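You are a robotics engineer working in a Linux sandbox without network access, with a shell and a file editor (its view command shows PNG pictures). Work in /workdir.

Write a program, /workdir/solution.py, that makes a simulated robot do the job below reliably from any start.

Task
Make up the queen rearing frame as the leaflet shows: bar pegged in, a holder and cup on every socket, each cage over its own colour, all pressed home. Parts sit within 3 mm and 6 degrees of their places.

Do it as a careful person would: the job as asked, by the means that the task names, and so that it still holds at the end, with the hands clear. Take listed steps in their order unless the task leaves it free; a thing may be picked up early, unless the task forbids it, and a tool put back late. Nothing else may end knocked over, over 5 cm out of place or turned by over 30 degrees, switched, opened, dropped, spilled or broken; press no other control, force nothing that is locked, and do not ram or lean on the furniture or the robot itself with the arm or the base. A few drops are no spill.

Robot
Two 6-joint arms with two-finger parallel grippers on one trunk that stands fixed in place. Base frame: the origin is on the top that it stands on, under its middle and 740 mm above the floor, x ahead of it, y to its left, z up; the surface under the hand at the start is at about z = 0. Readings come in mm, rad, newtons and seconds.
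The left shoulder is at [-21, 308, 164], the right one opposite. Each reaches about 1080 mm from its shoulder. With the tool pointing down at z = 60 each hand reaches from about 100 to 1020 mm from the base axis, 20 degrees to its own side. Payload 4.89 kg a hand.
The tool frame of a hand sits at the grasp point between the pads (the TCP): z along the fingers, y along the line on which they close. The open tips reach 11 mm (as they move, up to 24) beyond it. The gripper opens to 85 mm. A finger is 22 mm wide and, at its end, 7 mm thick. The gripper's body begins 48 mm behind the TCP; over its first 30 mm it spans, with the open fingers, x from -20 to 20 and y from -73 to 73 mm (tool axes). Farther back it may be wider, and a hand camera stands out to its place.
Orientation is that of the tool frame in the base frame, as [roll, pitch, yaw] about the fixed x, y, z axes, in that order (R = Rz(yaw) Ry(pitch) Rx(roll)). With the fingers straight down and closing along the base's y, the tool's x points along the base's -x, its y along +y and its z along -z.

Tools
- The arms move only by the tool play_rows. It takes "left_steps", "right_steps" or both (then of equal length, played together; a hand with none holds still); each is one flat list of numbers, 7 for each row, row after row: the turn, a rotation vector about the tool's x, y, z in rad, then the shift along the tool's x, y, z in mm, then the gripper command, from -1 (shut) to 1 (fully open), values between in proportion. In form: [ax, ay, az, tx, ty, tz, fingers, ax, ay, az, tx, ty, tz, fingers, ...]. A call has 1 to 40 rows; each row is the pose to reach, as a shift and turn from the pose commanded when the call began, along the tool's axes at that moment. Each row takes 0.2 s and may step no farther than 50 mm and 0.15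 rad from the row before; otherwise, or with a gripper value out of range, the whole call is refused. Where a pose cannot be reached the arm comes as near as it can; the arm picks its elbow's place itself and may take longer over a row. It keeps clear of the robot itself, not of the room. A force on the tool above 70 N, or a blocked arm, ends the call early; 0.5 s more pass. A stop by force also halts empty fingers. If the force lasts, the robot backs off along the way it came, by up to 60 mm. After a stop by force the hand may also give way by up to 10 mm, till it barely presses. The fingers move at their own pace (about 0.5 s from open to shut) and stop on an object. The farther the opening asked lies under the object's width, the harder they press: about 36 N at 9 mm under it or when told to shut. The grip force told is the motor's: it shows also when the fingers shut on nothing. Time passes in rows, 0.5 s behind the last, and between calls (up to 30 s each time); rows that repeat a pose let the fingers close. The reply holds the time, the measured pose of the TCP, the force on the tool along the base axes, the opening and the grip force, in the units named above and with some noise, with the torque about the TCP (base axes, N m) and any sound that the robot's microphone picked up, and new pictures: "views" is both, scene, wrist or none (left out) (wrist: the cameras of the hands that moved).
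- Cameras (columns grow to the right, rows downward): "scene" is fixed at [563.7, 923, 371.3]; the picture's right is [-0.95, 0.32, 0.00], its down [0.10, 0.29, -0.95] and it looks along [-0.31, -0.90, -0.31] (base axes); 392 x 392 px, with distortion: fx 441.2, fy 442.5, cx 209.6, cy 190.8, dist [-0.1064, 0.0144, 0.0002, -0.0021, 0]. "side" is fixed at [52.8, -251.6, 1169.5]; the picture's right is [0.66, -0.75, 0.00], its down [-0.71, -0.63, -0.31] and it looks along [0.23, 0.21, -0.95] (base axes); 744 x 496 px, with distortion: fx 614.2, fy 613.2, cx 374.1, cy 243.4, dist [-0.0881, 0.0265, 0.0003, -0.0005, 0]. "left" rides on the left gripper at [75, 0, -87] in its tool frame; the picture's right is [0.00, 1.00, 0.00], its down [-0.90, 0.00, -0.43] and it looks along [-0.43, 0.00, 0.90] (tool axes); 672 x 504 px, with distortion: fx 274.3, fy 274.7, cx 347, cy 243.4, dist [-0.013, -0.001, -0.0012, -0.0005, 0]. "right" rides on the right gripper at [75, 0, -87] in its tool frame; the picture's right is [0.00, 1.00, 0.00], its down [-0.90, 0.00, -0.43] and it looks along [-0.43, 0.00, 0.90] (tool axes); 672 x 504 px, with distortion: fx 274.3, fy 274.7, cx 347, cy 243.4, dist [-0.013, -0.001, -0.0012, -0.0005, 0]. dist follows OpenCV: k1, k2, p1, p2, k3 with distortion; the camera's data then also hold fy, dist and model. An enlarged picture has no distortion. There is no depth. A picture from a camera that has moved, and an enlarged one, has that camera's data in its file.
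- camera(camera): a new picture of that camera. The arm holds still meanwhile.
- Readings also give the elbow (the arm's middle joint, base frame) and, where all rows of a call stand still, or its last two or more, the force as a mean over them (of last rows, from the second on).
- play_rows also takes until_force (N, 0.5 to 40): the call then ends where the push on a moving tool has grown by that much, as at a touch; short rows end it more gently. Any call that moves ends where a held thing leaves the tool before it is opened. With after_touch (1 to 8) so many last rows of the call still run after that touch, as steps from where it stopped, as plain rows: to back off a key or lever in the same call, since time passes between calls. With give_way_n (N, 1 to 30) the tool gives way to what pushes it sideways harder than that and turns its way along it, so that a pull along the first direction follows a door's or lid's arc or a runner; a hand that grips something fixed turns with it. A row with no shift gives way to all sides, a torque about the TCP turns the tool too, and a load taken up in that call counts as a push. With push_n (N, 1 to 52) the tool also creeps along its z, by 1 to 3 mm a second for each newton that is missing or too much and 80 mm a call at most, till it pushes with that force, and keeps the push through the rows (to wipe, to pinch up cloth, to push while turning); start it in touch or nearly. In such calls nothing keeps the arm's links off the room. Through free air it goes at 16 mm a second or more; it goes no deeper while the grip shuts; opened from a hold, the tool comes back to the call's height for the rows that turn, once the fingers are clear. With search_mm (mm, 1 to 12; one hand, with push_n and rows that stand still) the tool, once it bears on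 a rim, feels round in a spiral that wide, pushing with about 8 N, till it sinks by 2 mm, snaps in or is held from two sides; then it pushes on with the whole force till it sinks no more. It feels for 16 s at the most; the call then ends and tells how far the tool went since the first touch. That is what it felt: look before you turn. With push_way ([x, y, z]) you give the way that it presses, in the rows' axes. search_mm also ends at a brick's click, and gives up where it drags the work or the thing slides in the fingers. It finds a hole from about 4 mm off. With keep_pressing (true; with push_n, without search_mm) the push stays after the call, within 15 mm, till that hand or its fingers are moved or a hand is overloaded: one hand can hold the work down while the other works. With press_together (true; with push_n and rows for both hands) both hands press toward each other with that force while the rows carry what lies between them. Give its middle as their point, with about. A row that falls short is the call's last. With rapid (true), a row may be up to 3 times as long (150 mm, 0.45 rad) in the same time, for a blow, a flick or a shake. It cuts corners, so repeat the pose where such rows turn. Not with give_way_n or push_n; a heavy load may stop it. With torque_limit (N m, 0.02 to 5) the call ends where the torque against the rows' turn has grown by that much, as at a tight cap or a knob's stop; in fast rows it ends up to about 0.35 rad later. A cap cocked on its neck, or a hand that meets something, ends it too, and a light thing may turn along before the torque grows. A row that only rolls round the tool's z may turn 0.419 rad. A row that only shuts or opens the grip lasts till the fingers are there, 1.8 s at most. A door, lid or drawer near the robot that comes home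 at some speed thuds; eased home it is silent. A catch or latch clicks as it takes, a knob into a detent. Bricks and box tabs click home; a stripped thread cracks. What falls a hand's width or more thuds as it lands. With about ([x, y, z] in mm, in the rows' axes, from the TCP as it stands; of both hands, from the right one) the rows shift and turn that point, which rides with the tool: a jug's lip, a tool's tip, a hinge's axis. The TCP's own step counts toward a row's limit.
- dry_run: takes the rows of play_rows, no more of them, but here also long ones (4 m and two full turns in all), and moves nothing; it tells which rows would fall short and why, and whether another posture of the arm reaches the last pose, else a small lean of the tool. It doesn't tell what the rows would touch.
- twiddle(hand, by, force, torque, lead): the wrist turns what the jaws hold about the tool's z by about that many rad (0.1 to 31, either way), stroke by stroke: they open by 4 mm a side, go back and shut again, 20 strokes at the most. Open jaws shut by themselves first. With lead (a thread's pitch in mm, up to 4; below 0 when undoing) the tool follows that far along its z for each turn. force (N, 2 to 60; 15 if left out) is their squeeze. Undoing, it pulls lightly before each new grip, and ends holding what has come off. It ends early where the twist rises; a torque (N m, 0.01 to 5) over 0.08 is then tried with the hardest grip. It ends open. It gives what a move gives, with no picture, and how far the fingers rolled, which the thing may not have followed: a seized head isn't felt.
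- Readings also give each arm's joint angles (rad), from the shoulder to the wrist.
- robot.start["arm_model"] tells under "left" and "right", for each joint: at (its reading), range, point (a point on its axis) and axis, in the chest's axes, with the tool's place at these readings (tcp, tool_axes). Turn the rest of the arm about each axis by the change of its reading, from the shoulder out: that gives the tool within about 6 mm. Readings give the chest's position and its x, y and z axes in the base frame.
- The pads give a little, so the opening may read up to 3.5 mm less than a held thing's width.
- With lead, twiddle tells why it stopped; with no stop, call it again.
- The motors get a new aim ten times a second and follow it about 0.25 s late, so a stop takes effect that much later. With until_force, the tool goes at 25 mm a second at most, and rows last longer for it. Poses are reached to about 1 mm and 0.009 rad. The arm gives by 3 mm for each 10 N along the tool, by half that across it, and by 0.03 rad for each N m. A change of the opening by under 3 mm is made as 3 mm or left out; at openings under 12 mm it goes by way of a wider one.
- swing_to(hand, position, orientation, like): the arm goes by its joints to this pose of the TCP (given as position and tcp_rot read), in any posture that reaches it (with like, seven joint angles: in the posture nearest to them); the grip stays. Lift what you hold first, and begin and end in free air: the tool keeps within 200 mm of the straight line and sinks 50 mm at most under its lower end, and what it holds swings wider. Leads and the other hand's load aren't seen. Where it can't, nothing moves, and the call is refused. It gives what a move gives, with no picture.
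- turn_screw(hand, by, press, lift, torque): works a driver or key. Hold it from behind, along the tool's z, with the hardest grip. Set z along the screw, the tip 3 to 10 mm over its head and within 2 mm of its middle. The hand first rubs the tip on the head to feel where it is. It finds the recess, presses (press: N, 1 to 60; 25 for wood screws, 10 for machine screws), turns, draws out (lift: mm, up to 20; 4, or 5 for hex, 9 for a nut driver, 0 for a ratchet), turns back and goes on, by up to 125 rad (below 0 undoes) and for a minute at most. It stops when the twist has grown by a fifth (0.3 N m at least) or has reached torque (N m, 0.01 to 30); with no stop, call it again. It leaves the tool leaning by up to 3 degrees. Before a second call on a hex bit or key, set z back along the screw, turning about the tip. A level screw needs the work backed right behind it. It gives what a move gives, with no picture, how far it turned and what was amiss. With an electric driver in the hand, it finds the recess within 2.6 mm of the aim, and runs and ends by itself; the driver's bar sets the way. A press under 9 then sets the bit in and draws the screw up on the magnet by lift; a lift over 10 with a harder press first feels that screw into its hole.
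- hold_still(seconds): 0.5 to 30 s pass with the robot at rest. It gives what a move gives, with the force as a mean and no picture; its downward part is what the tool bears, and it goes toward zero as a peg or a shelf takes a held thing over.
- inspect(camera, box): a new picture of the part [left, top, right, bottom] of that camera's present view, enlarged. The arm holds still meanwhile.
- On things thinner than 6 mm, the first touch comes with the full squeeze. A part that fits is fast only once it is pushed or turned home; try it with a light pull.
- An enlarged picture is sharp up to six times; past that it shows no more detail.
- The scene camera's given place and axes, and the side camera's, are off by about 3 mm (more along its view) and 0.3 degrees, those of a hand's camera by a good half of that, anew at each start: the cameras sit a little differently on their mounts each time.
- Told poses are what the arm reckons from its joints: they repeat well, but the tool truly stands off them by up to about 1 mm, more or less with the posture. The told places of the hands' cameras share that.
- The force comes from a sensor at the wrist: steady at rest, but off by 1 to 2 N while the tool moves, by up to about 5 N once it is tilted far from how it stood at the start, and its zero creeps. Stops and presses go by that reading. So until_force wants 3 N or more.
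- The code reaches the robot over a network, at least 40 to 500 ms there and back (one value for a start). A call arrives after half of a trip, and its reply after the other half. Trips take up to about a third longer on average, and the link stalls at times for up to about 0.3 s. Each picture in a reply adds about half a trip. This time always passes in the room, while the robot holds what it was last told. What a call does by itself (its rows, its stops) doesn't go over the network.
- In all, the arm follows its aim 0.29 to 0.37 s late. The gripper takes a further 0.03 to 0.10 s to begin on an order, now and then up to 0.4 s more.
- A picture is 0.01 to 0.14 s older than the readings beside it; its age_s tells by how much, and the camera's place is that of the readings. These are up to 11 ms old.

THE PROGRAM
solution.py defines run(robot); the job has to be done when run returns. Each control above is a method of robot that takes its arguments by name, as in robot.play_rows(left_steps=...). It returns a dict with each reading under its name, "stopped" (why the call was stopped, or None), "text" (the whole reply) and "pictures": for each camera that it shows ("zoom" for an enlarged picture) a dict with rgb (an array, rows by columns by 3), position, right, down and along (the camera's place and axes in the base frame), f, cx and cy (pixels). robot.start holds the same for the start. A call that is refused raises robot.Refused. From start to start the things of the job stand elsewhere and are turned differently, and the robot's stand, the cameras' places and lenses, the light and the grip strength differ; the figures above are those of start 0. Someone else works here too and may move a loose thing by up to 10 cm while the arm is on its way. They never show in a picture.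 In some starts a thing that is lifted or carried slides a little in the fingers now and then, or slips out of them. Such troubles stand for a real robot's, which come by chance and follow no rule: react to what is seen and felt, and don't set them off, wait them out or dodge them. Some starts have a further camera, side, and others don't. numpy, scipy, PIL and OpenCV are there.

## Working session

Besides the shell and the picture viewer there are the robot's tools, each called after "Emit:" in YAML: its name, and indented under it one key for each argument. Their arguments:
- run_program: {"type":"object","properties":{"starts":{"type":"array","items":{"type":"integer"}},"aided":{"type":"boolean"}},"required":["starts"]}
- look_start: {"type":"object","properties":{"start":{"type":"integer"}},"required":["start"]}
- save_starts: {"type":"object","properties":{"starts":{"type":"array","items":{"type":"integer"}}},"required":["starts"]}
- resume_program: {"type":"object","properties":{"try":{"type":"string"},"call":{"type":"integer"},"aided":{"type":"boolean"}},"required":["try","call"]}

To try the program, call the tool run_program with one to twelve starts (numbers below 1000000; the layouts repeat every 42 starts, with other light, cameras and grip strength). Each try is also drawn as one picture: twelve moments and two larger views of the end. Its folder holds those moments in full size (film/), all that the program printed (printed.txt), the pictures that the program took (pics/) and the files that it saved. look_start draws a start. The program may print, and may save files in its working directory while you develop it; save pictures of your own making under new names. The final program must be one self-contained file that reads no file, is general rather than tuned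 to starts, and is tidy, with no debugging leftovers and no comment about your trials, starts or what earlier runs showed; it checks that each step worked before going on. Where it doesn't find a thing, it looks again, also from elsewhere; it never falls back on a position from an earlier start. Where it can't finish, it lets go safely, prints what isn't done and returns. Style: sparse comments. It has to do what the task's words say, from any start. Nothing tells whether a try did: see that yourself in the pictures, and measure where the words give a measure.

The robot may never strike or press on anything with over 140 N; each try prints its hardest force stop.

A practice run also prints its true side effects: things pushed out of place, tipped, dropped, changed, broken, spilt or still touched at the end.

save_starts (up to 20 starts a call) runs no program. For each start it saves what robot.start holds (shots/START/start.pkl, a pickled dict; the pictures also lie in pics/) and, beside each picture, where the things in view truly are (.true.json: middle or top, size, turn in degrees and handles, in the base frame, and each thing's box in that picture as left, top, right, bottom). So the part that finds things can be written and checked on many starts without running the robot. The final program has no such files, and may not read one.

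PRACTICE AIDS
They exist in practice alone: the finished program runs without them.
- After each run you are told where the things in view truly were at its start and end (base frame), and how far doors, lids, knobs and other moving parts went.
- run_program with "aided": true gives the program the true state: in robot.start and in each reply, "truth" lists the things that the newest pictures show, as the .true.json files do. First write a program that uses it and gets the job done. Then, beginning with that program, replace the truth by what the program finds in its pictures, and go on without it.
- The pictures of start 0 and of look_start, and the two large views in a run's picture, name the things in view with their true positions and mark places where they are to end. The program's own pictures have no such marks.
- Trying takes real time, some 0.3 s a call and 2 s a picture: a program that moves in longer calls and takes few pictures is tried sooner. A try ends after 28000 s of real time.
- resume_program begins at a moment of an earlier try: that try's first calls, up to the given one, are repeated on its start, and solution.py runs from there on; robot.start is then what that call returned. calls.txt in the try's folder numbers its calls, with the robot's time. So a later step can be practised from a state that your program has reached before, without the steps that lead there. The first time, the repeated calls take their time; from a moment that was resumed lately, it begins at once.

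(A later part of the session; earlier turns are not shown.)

```bash
cd /workdir && cat src/45_scene.py src/10_geometry.py; cat tmp/t70.py tmp/t65.py tmp/t69.py tmp/t67.py
```

```text
LENGTH = {"peg": 59.0, "holder": 21.0, "cup": 17.0, "cage": 68.0}
RADIUS = {"peg": 7.0, "holder": 8.0, "cup": 6.0, "cage": 11.8}
# What a patch of each colour may be, and the least area that it has then.
TINTS = {"blue": (["cage"], 350), "green": (["cage"], 350), "red": (["cage"], 350), "yellow": (["cage"], 350),
         "orange": (["cup", "peg"], 35), "white": (["holder", "cage"], 70)}
# Each part on a socket: the height of its lower end over the bar's underside, and how far it goes in.
STACK = ("holder", 15.2, 6.8), ("cup", 29.2, 7.0), ("cage", 15.0, 31.3)
FLIP = pose(axes=turn(np.pi * Z))
SURE, CERTAIN = 0.3, 0.43  # the share of a thing's edges that must be found, when it is sought and when it is checked
FLANGE, KEEP_OUT = 78, 102  # the radius of an arm's foot, and of the zone over it that the robot keeps its hands out of
TRUNK = [drum(np.eye(4), 55, 0, 90), block(np.eye(4), (-130, -45, 30), (93, 45, 107)),
         block(pose((0, 0, 60), turn(-0.25 * Y)), (-50, -45, 0), (50, 45, 900))]


class Seat:
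    """A part's place on the frame. The part comes in from the way out, and meets its mate at depth from home."""

    def __init__(self, kind, name, T, out, depth, colour=None, needs=None):
        self.kind, self.name, self.T, self.out, self.depth = kind, name, T, out, depth
        self.colour, self.needs, self.part, self.doubtful = colour, needs, None, False
        self.tries = self.stops = self.pinches = 0

    def is_deep(self, off):
        """Whether a part with this pose, reckoned from its home, is in far enough. Felt stops make up for some depth."""
        return off is not None and off[2, 3] < (1.2 + 0.7 * min(self.stops, 2) if self.kind == "peg" else 2.0)

    def is_home(self, off):
        return self.is_deep(off) and abs(bearing(off[:3, 0])) < 0.04 + 0.01 * min(self.pinches, 4)


def make_seats():
    """All places, in the leaflet's order."""
    bar = Seat("bar", "the bar", pose((0, 0, SLOT_FLOOR)), Z, POST_TOP - SLOT_FLOOR)
    pegs = [Seat("peg", f"the peg at the {name} end", pose((x, 41 - FRAME_HALF, HOLE_Z), axes_along(-Y, X)), -Y, 41, needs=bar)
            for name, x in (("white", -HOLE_X), ("blue", HOLE_X))]
    seats, under = [bar] + pegs, [bar] * len(SOCKETS)
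    for kind, z, depth in STACK:
        under = [Seat(kind, f"the {kind} on {colour}", pose((x, 0, SLOT_FLOOR + z)), Z, depth, colour if kind == "cage" else None, below)
                 for colour, x, below in zip(COLOURS, SOCKETS, under)]
        seats += under
    return seats


class Part:
    """A loose or a fitted part. seat is None until it has been put in its place."""

    def __init__(self, kind, T, colour=None):
        self.kind, self.T, self.colour, self.shape = kind, T, colour, SHAPES[kind]
        self.seat, self.troubles = None, 0

    def __str__(self):
        return f"{self.colour} cage" if self.colour else self.kind

    @property
    def middle(self):
        return carry(self.T, (0, 0, LENGTH.get(self.kind, 22) / 2))

    def solids(self):
        return solids_of(self.shape, self.T)

    def balls(self):
        if self.kind == "bar":
            return rod((-122, 0, 9), (122, 0, 9), 14, 15)
        return rod((0, 0, RADIUS[self.kind] / 2), (0, 0, LENGTH[self.kind] - RADIUS[self.kind] / 2), RADIUS[self.kind], 6)


class Patch:
    """A patch of colour on the table that has not been made out yet."""

    def __init__(self, tint, points):
        self.tint, self.points, self.middle = tint, points, points.mean(0)

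    def is_like(self, other):
        return self.tint == other.tint and norm(self.middle - other.middle) < 8

    def solids(self):
        cells = np.unique(np.rint(self.points[:, :2] / 10), axis=0) * 10
        return [drum(np.eye(4), 8, 0, 26 if self.tint in ("orange", "white") else 33, at) for at in cells]


def solids_of(shape, T):
    return [block(T, *box) for box in shape.boxes] + [drum(T, *barrel) for barrel in shape.barrels]


def ball_hull(ball):
    return ball[:3] + ball[3] * 1.1 * np.array([unit(vec(*p)) for p in itertools.product((-1, 0, 1), repeat=3) if any(p)])


def fit_bar(guess, views):
    """The bar's pose near a guess. If it does not seem to be upright, it is also sought on its sides."""
    fit = lambda starts: best_of(fit_edges(BAR, T, views, slack_of(8 * np.eye(3), 0.1 * np.eye(3)), 4.0) for T in starts)
    level = pose(carry(guess, (0, 0, 6)) * (1, 1, 0), turn(bearing(guess[:3, 0]) * Z))
    best = fit([guess] + [level @ pose((x, 0, z)) for x in (-4, 0, 4) for z in (0, MAT_TOP)])
    if best[1] < 0.55:
        sides = [pose((0, 6 * side, 14), turn(side * np.pi / 2 * X)) for side in (1, -1)]
        best = best_of([best, fit(level @ shifted(side, vec(x, y, 0)) for x in (-6, 0, 6) for y in (-8, -4, 0, 4, 8) for side in sides)])
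    return best


class Scene:
    """What is known to stand where."""

    def __init__(self):
        self.bench = self.easel = self.frame = None
        self.frame_shoved = np.zeros(3)
        self.bumps = []  # where the fingers have met something that was not seen
        self.mats, self.parts, self.patches, self.feet, self.seats = {}, [], [], [], make_seats()

    def move_frame(self, T):
        self.frame = T
        for seat in self.seats:
            if seat.part:
                seat.part.T = T @ seat.T

    def assembly(self, *kinds, without=None):
        """The frame with what stands on it as one shape, which has the edges of these kinds only."""
        shape = Shape(1.0)
        shape.mount(FRAME, (0, 0, 0), "frame" in kinds)
        for seat in self.seats:
            if seat.part and seat.kind != "peg" and seat is not without:
                shape.mount(seat.part.shape, seat.T[:3, 3], seat.kind in kinds)
        return shape

    def filling(self, seat):
        """The part as it would stand in a seat."""
        return Part(seat.kind, self.frame @ seat.T, seat.colour)

    def fill(self, seat, part):
        seat.part, part.seat, part.T = part, seat, self.frame @ seat.T

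    def add(self, part):
        """Takes note of a loose part, instead of any that were thought to lie in its place."""
        for other in self.loose():
            if other.kind != "bar" and gap(placed(part.T, part.balls()), np.array([[*other.middle, 2]])) < 0:
                self.forget(other)
        self.parts.append(part)

    def forget(self, part):
        self.parts = [other for other in self.parts if other is not part]
        if part.seat:
            part.seat.part = part.seat = None

    def loose(self):
        return [part for part in self.parts if part.seat is None]

    def obstacles(self, without=(), headroom=29):
        solids = TRUNK + self.bumps + [block(np.eye(4), (-2000, -2000, -200), (2000, 2000, -GRAZE))]
        solids += [drum(np.eye(4), *size, foot) for foot in self.feet for size in ((FLANGE, 0, headroom), (KEEP_OUT, headroom, 190))]
        if self.bench is None:
            return Obstacles(solids + [block(np.eye(4), (0, -800, 0), (900, 800, 90)), block(np.eye(4), (540, -400, 0), (900, 400, 240))])
        solids += [solid for shape, T in [*self.mats.items(), *self.fixed()] if shape not in without for solid in solids_of(shape, T)]
        solids += [block(self.easel, (5, -212, 0), (170, 212, 4)), block(self.easel, (140, -212, 0), (170, 212, 240))]
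        solids.append(block(self.bench, *FURNITURE))
        solids += [solid for seat in self.seats if seat.doubtful and not seat.part for solid in self.filling(seat).solids()]
        return Obstacles(solids + [s for thing in self.parts + self.patches if thing not in without for s in thing.solids()])

    def level(self, point):
        """The height of the table or the mat at a point."""
        return MAT_TOP * any((np.abs(carry(inverse(T), point)[:2]) < MAT_HALF).all() for T in self.mats.values())

    def fixed(self):
        return [(BOARD, self.easel @ LEAFLET)] + ([] if self.frame is None else [(FRAME, self.frame)])

    def known(self):
        """The things that would otherwise pass for new parts."""
        return [(part.shape, part.T) for part in self.parts] + [(WOODWORK, self.frame)]

    def ground(self, view):
        """The pixels that show the table and what is on it, and not the robot, the leaflet or the room."""
        hulls = [h for blind in view.blinds for h in hulls_of(*blind)]
        hulls += [ball_hull(b) for b in view.robot if norm(b[:3] - view.eye) > b[3] + 25]
        if self.bench is None:
            return ~outline(view, hulls, 4)
        top = [(x, y, 0) for x, y in itertools.product(*zip(*TABLE))]
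        wedge = [(x, y, z) for x, z in ((-3, 0), (152, 270), (175, 0)) for y in (-213, 213)]
        return outline(view, [carry(self.bench, top)]) & ~outline(view, hulls + [carry(self.easel, wedge)], 3)

    def layers(self, chart, view, z, known=()):
        """The colour layers of a picture, and the mask of its pixels that show neither the robot nor known things."""
        ground = self.ground(view)
        seen = chart.warp(view, ground.astype("f4"), z) > 0.98
        if seen.sum() < 100:
            return None, ground
        on_mat = chart.footprint([hull for mat in self.mats.items() for hull in hulls_of(*mat)])
        level = np.where(on_mat, np.float32(0.74), np.float32(1))
        layers = tints(chart.warp(view, view.rgb, z), seen, level, chart.cell)
        return layers, ground & ~outline(view, [hull for thing in known for hull in hulls_of(*thing)], 3)

    def find_bench(self, views):
        """Finds the leaflet and the mats, and from them the table."""
        chart, layers = Chart((-100, -800), (850, 800), 4.0), []
        for view in views:
            shade = np.log(view.rgb.mean(2, dtype="f4") + 8)
            contrast = shade - cv2.GaussianBlur(shade, (0, 0), 20 * view.f / view.eye[2])
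            layers.append(chart.warp(view, contrast.clip(-0.15, 0.15), MAT_TOP))
        layer = blended(layers, [chart.weight(view, self.ground(view), MAT_TOP) for view in views])
        rim = [mark for sign, side, step in itertools.product((1, -1), (1, -1), range(-120, 121, 20)) for mark in (
            (0, sign, side * (MAT_HALF[0] + 7 * sign), step), (0, sign, step, side * (MAT_HALF[1] + 7 * sign)))]
        marks = [(0, -sign, EASEL_PLACE - 8 * sign, y) for y in range(-200, 201, 20) for sign in (1, -1)]
        marks += [(0, sign, x, y + place) for _, sign, x, y in rim for place in MAT_PLACES]
        bench = chart.match([layer], marks, np.arange(-0.3, 0.31, 0.02))[0]
        board, slack = bench @ pose(EASEL_PLACE * X) @ LEAFLET, slack_of([10 * X, 10 * Y], [0.02 * Z])
        for way in (X, Y, Y):
            board, share = best_of(fit_edges(BOARD, shifted(board, by * way), views, slack, 4.0) for by in range(-35, 36, 7))
        self.easel = board @ inverse(LEAFLET)
        benches = [self.easel @ pose(-EASEL_PLACE * X)]
        for mat, place in zip(MATS, MAT_PLACES):
            usual = benches[0] @ pose(place * Y)
            near = np.hypot(*chart.offsets(usual[:3, 3])) < 290
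            guesses = [usual] + chart.match([layer * near], rim, np.arange(-0.5, 0.51, 0.02), 4)
            share = min(share, self.fit_mat(mat, guesses, views))
            benches.append(shifted(self.mats.get(mat, usual), -place * Y))
        if share > SURE:
            self.bench = pose(np.median([T[:3, 3] for T in benches], 0), turn(np.median([bearing(T[:3, 0]) for T in benches]) * Z))

    def fit_mat(self, mat, guesses, views):
        views, slack = [view for view in views if view.shows(guesses[0][None, :3, 3], 20)[0]], slack_of([10 * X, 10 * Y], [0.03 * Z])
        T, share = best_of(fit_edges(mat, guess, views, slack, 6.0) for guess in guesses)
        for size in (RING_PITCH, 20, 6, 3):
            moves = [pose(size * way) for way in (X, -X, Y, -Y)] + [pose(axes=turn(size / 200 * way)) for way in (Z, -Z)]
            T, share = best_of([(T, share)] + [fit_edges(mat, T @ move, views, slack, min(size / 2, 6)) for move in moves])
        log("   mat", T[:3, 3], round(bearing(T[:3, 0]) * 57.3, 2), share)
        if share > SURE:
            self.mats[mat] = T
        return share


class Overview:
    """The table seen from above, pieced together from several pictures."""

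    CELL = 1.5

    def __init__(self, scene, views):
        self.scene, self.views, self.z = scene, views, 14.0
        self.corners = carry(scene.bench, [(*corner, 0) for corner in TABLE])[:, :2]

    def mosaic(self, cell, known=()):
        chart, sums, total = Chart(*self.corners, cell), {}, 1e-3
        for view in self.views:
            layers, mask = self.scene.layers(chart, view, self.z, known)
            if layers:
                weight = chart.weight(view, mask, self.z)
                sums, total = {name: sums.get(name, 0) + layer * weight for name, layer in layers.items()}, total + weight
        return chart, {name: layer / total for name, layer in sums.items()}

    def coarse(self):
        return self.mosaic(2.5)

    def showing(self, T, count=6):
        """The pictures that show this place best."""
        views = [view for view in self.views if view.shows(T[None, :3, 3], 20).all()]
        return sorted(views, key=lambda view: norm(view.eye - T[:3, 3]) ** 3 / view.f)[:count]

    def find_frame(self):
        chart, layers = self.coarse
        marks = [("bright", -3.0, x, y) for x in (-115, -95, 95, 115) for y in (-52, -38, 38, 52)]
        for x in range(-130, 131, 20):
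            marks += [("cream", 1.0, x, -13), ("cream", 1.0, x, 13), ("cream", -0.7, x, -36), ("cream", -0.7, x, 36)]
        guess = chart.match(layers, marks, np.arange(0, np.pi, 0.04))[0]
        views, slack = self.showing(guess), slack_of([10 * X, 10 * Y], [0.05 * Z])
        starts = [guess @ pose(by) for by in (0 * X, 6 * X, -6 * X, 5 * Y, -5 * Y)]
        T, share = best_of(fit_edges(FRAME, T, views, slack, 5.0) for T in starts)
        before = self.scene.frame
        return T @ FLIP if before is not None and T[:3, 0] @ before[:3, 0] < 0 else T, share

    def find_bar(self):
        chart, layers = self.coarse
        marks = [("cream", 1.0, x, 0) for x in (-125, -114, -66, -22, 22, 66, 118)]
        marks += [(colour, 2.0, x + step, 0) for colour, x in zip(COLOURS[:4], SOCKETS) for step in (-14, 14)]
        marks += [("cream", -1.0, x, y) for x in (-66, -22, 22, 66) for y in (-17, 17)]
        sockets = [("orange", 0.5, x, 0) for x in SOCKETS] + [(colour, -2.0, x, 0) for colour, x in zip(COLOURS[:4], SOCKETS)]
        guesses = [chart.match(layers, marks + more, np.arange(0, 2 * np.pi, 0.04))[0] for more in (sockets, [])]
        return best_of(fit_bar(guess, self.showing(guess)) for guess in guesses)

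    def patches(self):
        """The patches of colour that no known thing accounts for."""
        chart, layers = self.mosaic(self.CELL, self.scene.known())
        found, taken = [], np.zeros(chart.shape, bool)
        for tint, (_, least) in TINTS.items():
            labels, _ = ndimage.label(ndimage.binary_closing((layers[tint] > 0.4) & ~taken, iterations=2))
            for i, box in enumerate(ndimage.find_objects(labels)):
                cells = np.argwhere(labels[box] == i + 1) + (box[0].start, box[1].start)
                if len(cells) * chart.cell ** 2 > least:
                    found.append(Patch(tint, np.array([chart.place(cell, self.z) for cell in cells])))
                    taken |= ndimage.binary_dilation(labels == i + 1)
        return found
"""Makes up the queen rearing frame: bar, pegs, holders, cups and cages, in the leaflet's order.

Lengths are in mm and angles in rad. A pose is a 4 x 4 matrix in the base frame.
"""
import collections
import contextlib
import copy
import functools
import heapq
import itertools

import cv2
import numpy as np
from scipy import ndimage
from scipy.spatial.transform import Rotation

X, Y, Z = np.eye(3)
norm = np.linalg.norm


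def vec(*values):
    return np.array(values, float)


def unit(v):
    return v / max(norm(v), 1e-12)


def heading(angle):
    return vec(np.cos(angle), np.sin(angle), 0)


def bearing(v):
    return np.arctan2(v[1], v[0])


def wrap(angle):
    return (angle + np.pi) % (2 * np.pi) - np.pi


def between(a, b):
    return np.arccos(np.clip(unit(a) @ unit(b), -1, 1))


def turn(rotvec):
    return cv2.Rodrigues(np.asarray(rotvec, float))[0]


def rotvec(matrix):
    return Rotation.from_matrix(matrix[:3, :3]).as_rotvec()


def pose(place=(0, 0, 0), axes=np.eye(3)):
    T = np.eye(4)
    T[:3, :3], T[:3, 3] = axes, place
    return T


def inverse(T):
    return pose(-T[:3, :3].T @ T[:3, 3], T[:3, :3].T)


def carry(T, points):
    return np.asarray(points, float) @ T[:3, :3].T + T[:3, 3]


def shifted(T, by):
    return pose(T[:3, 3] + by, T[:3, :3])


def turned(T, by, about):
    R = turn(by)
    return pose(about + R @ (T[:3, 3] - about), R @ T[:3, :3])


def axes_along(z, y_hint):
    z = unit(z)
    x = np.cross(y_hint, z)
    x = unit(x if norm(x) > 1e-6 else np.cross(np.roll(z, 1) * (1, -1, 2), z))
    return np.column_stack([x, np.cross(z, x), z])


def swing(a, b):
    """The least turn that takes direction a to direction b."""
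    return unit(np.cross(a, b)) * between(a, b)


def blend(A, B, share):
    step = rotvec(B[:3, :3] @ A[:3, :3].T)
    return pose(A[:3, 3] + share * (B[:3, 3] - A[:3, 3]), turn(step * share) @ A[:3, :3])


def apart(A, B):
    return norm(A[:3, 3] - B[:3, 3]), norm(rotvec(A[:3, :3].T @ B[:3, :3]))


import sys; sys.path.insert(0,'/workdir/dev')
from lib import *
import time
P=SHAPES['peg']; rng=np.random.default_rng(0); part=int(sys.argv[1]); N=0; bad=0; t0=time.time()
runs=[os.path.dirname(f) for f in sorted(glob.glob('runs/*/views.pkl')) if int(f[5:8]) in (48,49,53,56)]
for run in runs[part::2]:
    L=pickle.load(open(run+'/views.pkl','rb')); S=pickle.load(open(run+'/scenes.pkl','rb'))[0]; sc=scene_of(run[5:]); fake_hands(sc)
    pegs=[p for p in sc.parts if p.kind=='peg']; sc.parts=[p for p in sc.parts if p.kind=='bar']
    for p in pegs:
        def aimed(m):
            l=carry(inverse(m['told']),p.middle); px=m['centre']+m['f']*l[:2]/l[2]; return norm(px-(336,252))*l[2]/m['f']
        c=sorted((aimed(m)+aimed(L[i+1]),i) for i,m in enumerate(L[:-1]) if m['by']=='look' and m['clock']<=S['clock'])[0][1]
        vs=load_views(run,[c,c+1]); res=[]
        for k in range(3):
            near=carry(p.T,(0,0,36))*(1,1,0)+vec(*rng.normal(0,1.5,2),9); cl=Closeup(sc,vs,near); fits=[]
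            for rise in 0,6,12:
                f=cl.make_out('peg','orange',near,22,rise)
                if rise==0 or f[1]>0.5: fits.append(f)
                if not 0.05<max(f[1] for f in fits)<0.55: break
            res.append(max(fits,key=lambda f:f[1]*np.sqrt(max(f[3],0)))[:2])
        own=(p.T,edge_share(P,p.T,vs)); best=best_of(res+[own])
        err=[(round(norm(ends('peg',T)-ends('peg',best[0]),axis=1).max(),1) if T is not None else 99,round(s,2)) for T,s in res+[own]]
        N+=3; bad+=sum(e>2 for e,_ in err[:3])
        if max(e for e,_ in err)>2 or best[1]<0.6: print(run,p.middle,[(float(a),float(b)) for a,b in err],flush=True)
print(N,bad,time.time()-t0)
import sys; sys.path.insert(0,'/workdir/dev')
from lib import *
import lib
run='062_start242'; M=pickle.load(open('tmp/m242.pkl','rb')); P=SHAPES['peg']
sc,hands,views=survey_of(run,M,pose((348.3,154.8,0),turn(np.radians(161)*Z)))
pickle.dump(dict(bench=sc.bench,easel=sc.easel,mats=[sc.mats[m] for m in MATS]),open('tmp/b242.pkl','wb'))
vs=[hview(run,n,M['left']) for n in (95,98)]
for v in vs: v.robot=views[0].robot
for near in vec(532,514,9),vec(531,516,9),vec(533,512,9):
  c=Closeup(sc,vs,near)
  for rise in 0,6:
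    T,s,cov,area=c.make_out('peg','orange',near,22,rise)
    print(rise,carry(T,(0,0,50)),T[:3,3],round(np.degrees(np.arcsin(-T[2,2])),1),round(s,2),round(cov,2),round(area))
import sys; sys.path.insert(0,'/workdir/dev')
from lib import *
import lib
run='062_start242'; M=pickle.load(open('tmp/m242.pkl','rb')); P=SHAPES['peg']
ims=[]; rng=np.random.default_rng(0)
sc=Scene(); sc.frame=pose((346,152,0),turn(np.radians(161)*Z)); seat_all(sc,1); si=Sight(sc,[])
for n in 354,359,380:
    v=hview(run,n,M['left'],13.5); fits=[]
    si.fit_frame([hview(run,n+1,M['left'],13.5),v],['frame','bar'],4.0)
    for k in range(400):
        a=rng.uniform(-0.9,0.9); R=turn(a*Y)@axes_along(X,Y)
        S=v.tool@pose(vec(rng.uniform(-16,-5),0,rng.uniform(18,31)),R)@pose(-50*Z)
        ac=v.tool[:3,1]
        T,s=fit_edges(P,S,[v],slack_of([3*v.tool[:3,0],3*v.tool[:3,2],0.3*ac],[0.15*ac]),2.0,pivot=vec(0,0,50)); fits.append((T,s*min(1,len(v.edges(P,T)[0])/130)))
    fits.sort(key=lambda f:-f[1])
    print(n,'frame',sc.frame[:3,3],np.degrees(bearing(sc.frame[:3,0])).round(1),'tool in frame',carry(inverse(sc.frame),v.tool[:3,3]))
    for T,s in fits[:4]: print('    head',carry(inverse(v.tool)@T,(0,0,50)),'pitch',round(np.degrees(np.arcsin(-T[2,2])),1),'tip',carry(inverse(sc.frame),T[:3,3]),round(s,2),len(v.edges(P,T)[0]))
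    ims.append(label(overlay(v,[(P,fits[0][0]),(FRAME,sc.frame)],0.5),n))
tile(ims,3,'tmp/a.png',580)
import sys; sys.path.insert(0,'/workdir/dev')
from lib import *
D=pickle.load(open('tmp/peghand.pkl','rb')); P=SHAPES['peg']
def load(run,f,m):
    d=json.load(open(f)); d['rgb']=cv2.imread(f[:-5]+'.png')[:,:,::-1].copy()
    return View(d,m['tool'],m['mount'],[(hand_shape(m['w']),m['tool'])])
def cross(T,v):
    pts,px,n,depth=v.edges(P,T); off,st=v.nearest_edges(px,n,2.0); f=st*np.exp(-0.5*(off/np.maximum(1.2,0.17*v.f/depth))**2)
    loc=carry(inverse(T),pts); c=abs(n[:,1])>0.8; tip=loc[:,2]<5
    return f[c&~tip].mean(), f[tip].mean() if tip.any() else np.nan, f[~c&~tip].mean()
R=[]
for a,b in zip(D,D[1:]):
    if a[2]['by']=='aim' and b[0]==a[0] and b[2]['call']-a[2]['call']<12:
        v=load(*a); T=v.tool@b[2]['held'][1]; R.append((edge_share(P,T,[v]),*cross(T,v)))
        if R[-1][1]<0.45 or R[-1][0]<0.55: print(a[1],np.round(R[-1],2))
R=np.array(R); print(len(R)); print(np.nanpercentile(R,[0,5,25,50,95],axis=0))
```

```bash
cd /workdir && cp -r src tmp/src_v10 && cat dev/lib.py && cat dev/rec.py 2>/dev/null | head -50; cat build.sh; ls runs/056_start*/ | head -20; ls runs/*/views.pkl | wc -l
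```

```text
import glob,pickle,json,os,sys
def log(*a): pass
def keep(*a): pass
for _f in sorted(glob.glob('/workdir/src/*.py')): exec(compile(open(_f).read(),_f,'exec'))
np.set_printoptions(precision=2,suppress=True,linewidth=180)
def overlay(view,items,gam=0.75,up=1):
    im=((view.rgb[:,:,::-1]/255.)**gam*255).astype('u1').copy()
    if up!=1: im=cv2.resize(im,None,fx=up,fy=up,interpolation=cv2.INTER_CUBIC)
    for sh,T in items:
        _,px,n,_=view.edges(sh,T)
        if not len(px): continue
        off,st=view.nearest_edges(px,n,2.0)
        for p,o,s in zip(px,off,st):
            p=(p+0.5)*up-0.5
            cv2.circle(im,(int(p[0]*8),int(p[1]*8)),8,(0,255,0) if s>0.3 and abs(o)<1.5 else (255,0,255),-1,cv2.LINE_AA,3)
    return im
def tile(ims,cols,out,w=None):
    if w: ims=[cv2.resize(i,(w,int(i.shape[0]*w/i.shape[1])),interpolation=cv2.INTER_AREA) for i in ims]
    h=max(i.shape[0] for i in ims); w=max(i.shape[1] for i in ims)
    ims=[np.pad(i,((0,h-i.shape[0]),(0,w-i.shape[1]),(0,0))) for i in ims]
    while len(ims)%cols: ims.append(ims[0]*0)
    cv2.imwrite(out,np.vstack([np.hstack(ims[i:i+cols]) for i in range(0,len(ims),cols)]))
def label(im,t,y=16):
    cv2.putText(im,str(t),(4,y),0,0.55,(0,0,0),3); cv2.putText(im,str(t),(4,y),0,0.55,(0,255,255),1); return im
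NOMINAL=pose((74.5,0,-88.5),axes_along(vec(-0.4305,0,0.9026),vec(-0.9,0,-0.43)))
def pview(f):
    p=pickle.load(open(f,'rb')); v=View(p); v.tool=v.told@inverse(NOMINAL); return v
def lview(f):
    d=pickle.load(open(f,'rb'))
    t=d['told']; v=View(dict(rgb=d['rgb'],f=d['f'],cx=d['centre'][0],cy=d['centre'][1],position=t[:3,3],along=t[:3,2],down=t[:3,1]),d['tool'],d.get('mount',np.eye(4)),[(hand_shape(d.get('w',85)),d['tool'])])
    v.meta=d; return v
def jview(f):
    d=json.load(open(f[:-4]+'.json')); d['rgb']=cv2.imread(f)[:,:,::-1].copy(); v=View(d); v.tool=v.told@inverse(NOMINAL); return v
def load_views(run,which=None,by=None):
    log=pickle.load(open(f'{run}/views.pkl','rb')); files=sorted(glob.glob(f'{run}/pics/*.json'),key=lambda f:int(os.path.basename(f).split('_')[0]))
    js=[json.load(open(f)) for f in files]; out=[]; k=0
    for i,m in enumerate(log):
        j=k
        while j<len(js) and not (norm(np.subtract(js[j]['position'],m['told'][:3,3]))<0.06 and abs(js[j]['f']-m['f'])<0.06 and abs(js[j]['cx']-m['centre'][0])<0.06): j+=1
        if j==len(js): out.append(None); continue
        k=j+1
        if (which is not None and i not in which) or (by and m['by'] not in by): out.append(None); continue
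        d=dict(js[j]); d['rgb']=cv2.imread(files[j][:-5]+'.png')[:,:,::-1].copy()
        v=View(d,m['tool'],m['mount'],[(hand_shape(m['w']),m['tool'])]); v.robot=np.vstack(LIMB[m['hand']].balls(m['q'][m['hand']])[:2]+LIMB[OTHER[m['hand']]].balls(m['q'][OTHER[m['hand']]])+[rod((0,0,20),(-100,0,500),48)]); v.meta=m; v.number=i; v.file=files[j]; out.append(v)
    return [v for v in out if v is not None]
def truth_of(start):
    th={}
    for f in glob.glob(f'/workdir/shots/{start%42 if start>43 else start}/pics/*.true.json'):
        for t in json.load(open(f))['things']: th[(t['name'],tuple(t['centre']))]=t
    return list(th.values())

START=pickle.load(open('/workdir/shots/0/start.pkl','rb'))
LIMB={n:Limb(START['arm_model'][n],vec(*START['chest position'])) for n in('left','right')}; OTHER={'left':'right','right':'left'}
def chart_image(ov):
    ov.chart=Chart(*ov.corners,1.5); a,b=0,1e-9
    for v in ov.views:
        w=ov.chart.weight(v,ov.scene.ground(v),ov.z)[...,None]; a=a+w*ov.chart.warp(v,v.rgb,ov.z); b=b+w
    return (a/b).astype('u1')[:,:,::-1].copy()
def draw_on(chart,im,hulls,col):
    for h in hulls: cv2.polylines(im,[cv2.convexHull((((h[:,:2]-chart.low)/chart.cell)[:,::-1]*8).astype('i4'))],True,col,1,cv2.LINE_AA,3)
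class FakeRobot:
    start=START
    def camera(self,camera): return {'pictures':START['pictures']}
def fake_hands(sc):
    L,R=Hand(FakeRobot(),'left',sc),Hand(FakeRobot(),'right',sc); L.other,R.other=R,L
    for H in(L,R): H.q=H.home; H.T=H.limb.tool(H.home)
    return L,R
def seat_all(sc,n):
    for s in sc.seats[:n]:
        s.part=Part(s.kind,np.eye(4),s.colour); s.part.seat=s; sc.parts.append(s.part)
    sc.move_frame(sc.frame)
def scene_at(run,v):
    S=pickle.load(open(run+'/scenes.pkl','rb')); s=[k for k in S if k['clock']<=v.meta['clock']] or S[:1]; s=s[-1]
    sc=Scene(); set_bench(sc,s); sc.frame=v.meta['frame']; sc.parts=[Part(k,T,c) for k,T,c,seat in s['parts'] if seat is None]
    for i in v.meta['seated']: p=Part(sc.seats[i].kind,np.eye(4),sc.seats[i].colour); sc.parts.append(p); sc.fill(sc.seats[i],p)
    return sc
def show(run,ns,out='tmp/a.png',cols=2,w=560,plain=False):
    ims=[]
    for v in load_views(run,ns):
        m=v.meta; sc=scene_at(run,v); items=[(sc.assembly('frame','bar','holder','cup','cage'),sc.frame)]
        held=[(SHAPES[m['held'][0]],v.tool@m['held'][1])] if m['held'] else []
        items+=[(p.shape,p.T) for p in sc.loose()] if not held else []
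        ims.append(label(overlay(v,[] if plain else items+held,0.6),v.number))
    tile(ims,cols,out,w)

def set_bench(sc,s):
    sc.bench=s['bench']; sc.easel=s.get('easel',sc.bench@pose(160*X))
    sc.mats=dict(zip(MATS,s.get('mats',[sc.bench@pose(y*Y) for y in MAT_PLACES])))
def scene_of(run,k=0):
    s=pickle.load(open(f'/workdir/runs/{run}/scenes.pkl','rb'))[k]; sc=Scene(); set_bench(sc,s); sc.frame=s['frame']
    sc.parts=[Part(k,T,c) for k,T,c,seat in s['parts'] if seat is None]
    for k,T,c,i in s['parts']:
        if i is not None: p=Part(k,T,c); sc.parts.append(p); sc.fill(sc.seats[i],p)
    return sc
def mounts_of(run,x,y,yaw):
    files=sorted(glob.glob(f'/workdir/runs/{run}/pics/*_zoom.png'),key=lambda f:int(os.path.basename(f).split('_')[0]))
    cal=[jview(f) for f in files[12:24]]; out={}
    for n,vs in ('right',cal[:6]),('left',cal[6:]):
        (F,m),s=best_of(calibrate(FRAME,pose((x,y,0),turn(np.radians(yaw)*Z)),vs,pose(by)) for by in (0*X,3*X,-3*X,3*Y,-3*Y)); print(n,F[:3,3],m[:3,3],round(s,2)); out[n]=m
    return out
def hview(run,n,mount,w=85):
    v=jview(glob.glob(f'/workdir/runs/{run}/pics/{n:03d}_*.png')[0]); v.remount(mount); v.blinds=[(hand_shape(w),v.tool)]; return v
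def survey_of(run,M,frame):
    files=sorted(glob.glob(f'/workdir/runs/{run}/pics/*.png'),key=lambda f:int(os.path.basename(f).split('_')[0]))
    k=next(i for i,f in enumerate(files) if f.endswith('zoom.png'))-1; files=files[k:k+24]; views=[]
    for i,f in enumerate(files):
        v=jview(f); v.remount(M['left' if i<12 else 'right']); v.blinds=[(hand_shape(85),v.tool)]
        v.robot=np.vstack([rod((0,0,20),(-100,0,500),48)]+[rod((-21,y,0),(-21,y,300),90) for y in (308,-308)]); views.append(v)
    sc=Scene(); hands=fake_hands(sc); sc.find_bench(views[::2]); sc.move_frame(frame)
    for mat,T in sc.mats.items(): sc.fit_mat(mat,[T],views)
    return sc,hands,views
import pickle,time
np.set_printoptions(precision=2,suppress=True,linewidth=180)
_view=Hand.view; _log=[]
def _rec(self,*a,**k):
    v=_view(self,*a,**k)
    import sys
    _log.append(dict(told=v.told,f=v.f,centre=v.centre,tool=v.tool,mount=self.mount,w=self.width,hand=self.name,q={self.name:self.q,self.other.name:self.other.q},by=sys._getframe(1).f_code.co_name))
    pickle.dump(_log,open('views.pkl','wb')); v.number=len(_log)-1; return v
Hand.view=_rec
#!/bin/bash
# build.sh dev|final
cd /workdir
python3 - "$@" <<'PY'
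import glob,re,sys
s="\n\n\n".join(open(f).read().strip("\n") for f in sorted(glob.glob('src/*.py')))+"\n"
if sys.argv[1]=='dev': s+=open('dev/log.py').read()+"".join(open(f).read() for f in sys.argv[2:])
else:
    s="".join(l for l in s.splitlines(True) if not re.match(r'\s*(log|keep)\(',l))
open('solution.py','w').write(s); compile(s,'solution.py','exec')
PY
runs/056_start113/:
calls.txt
film
film.png
log.txt
pics
printed.txt
scenes.pkl
solution.py
views.pkl

runs/056_start115/:
calls.txt
film
film.png
log.txt
pics
printed.txt
scenes.pkl
solution.py
125
```

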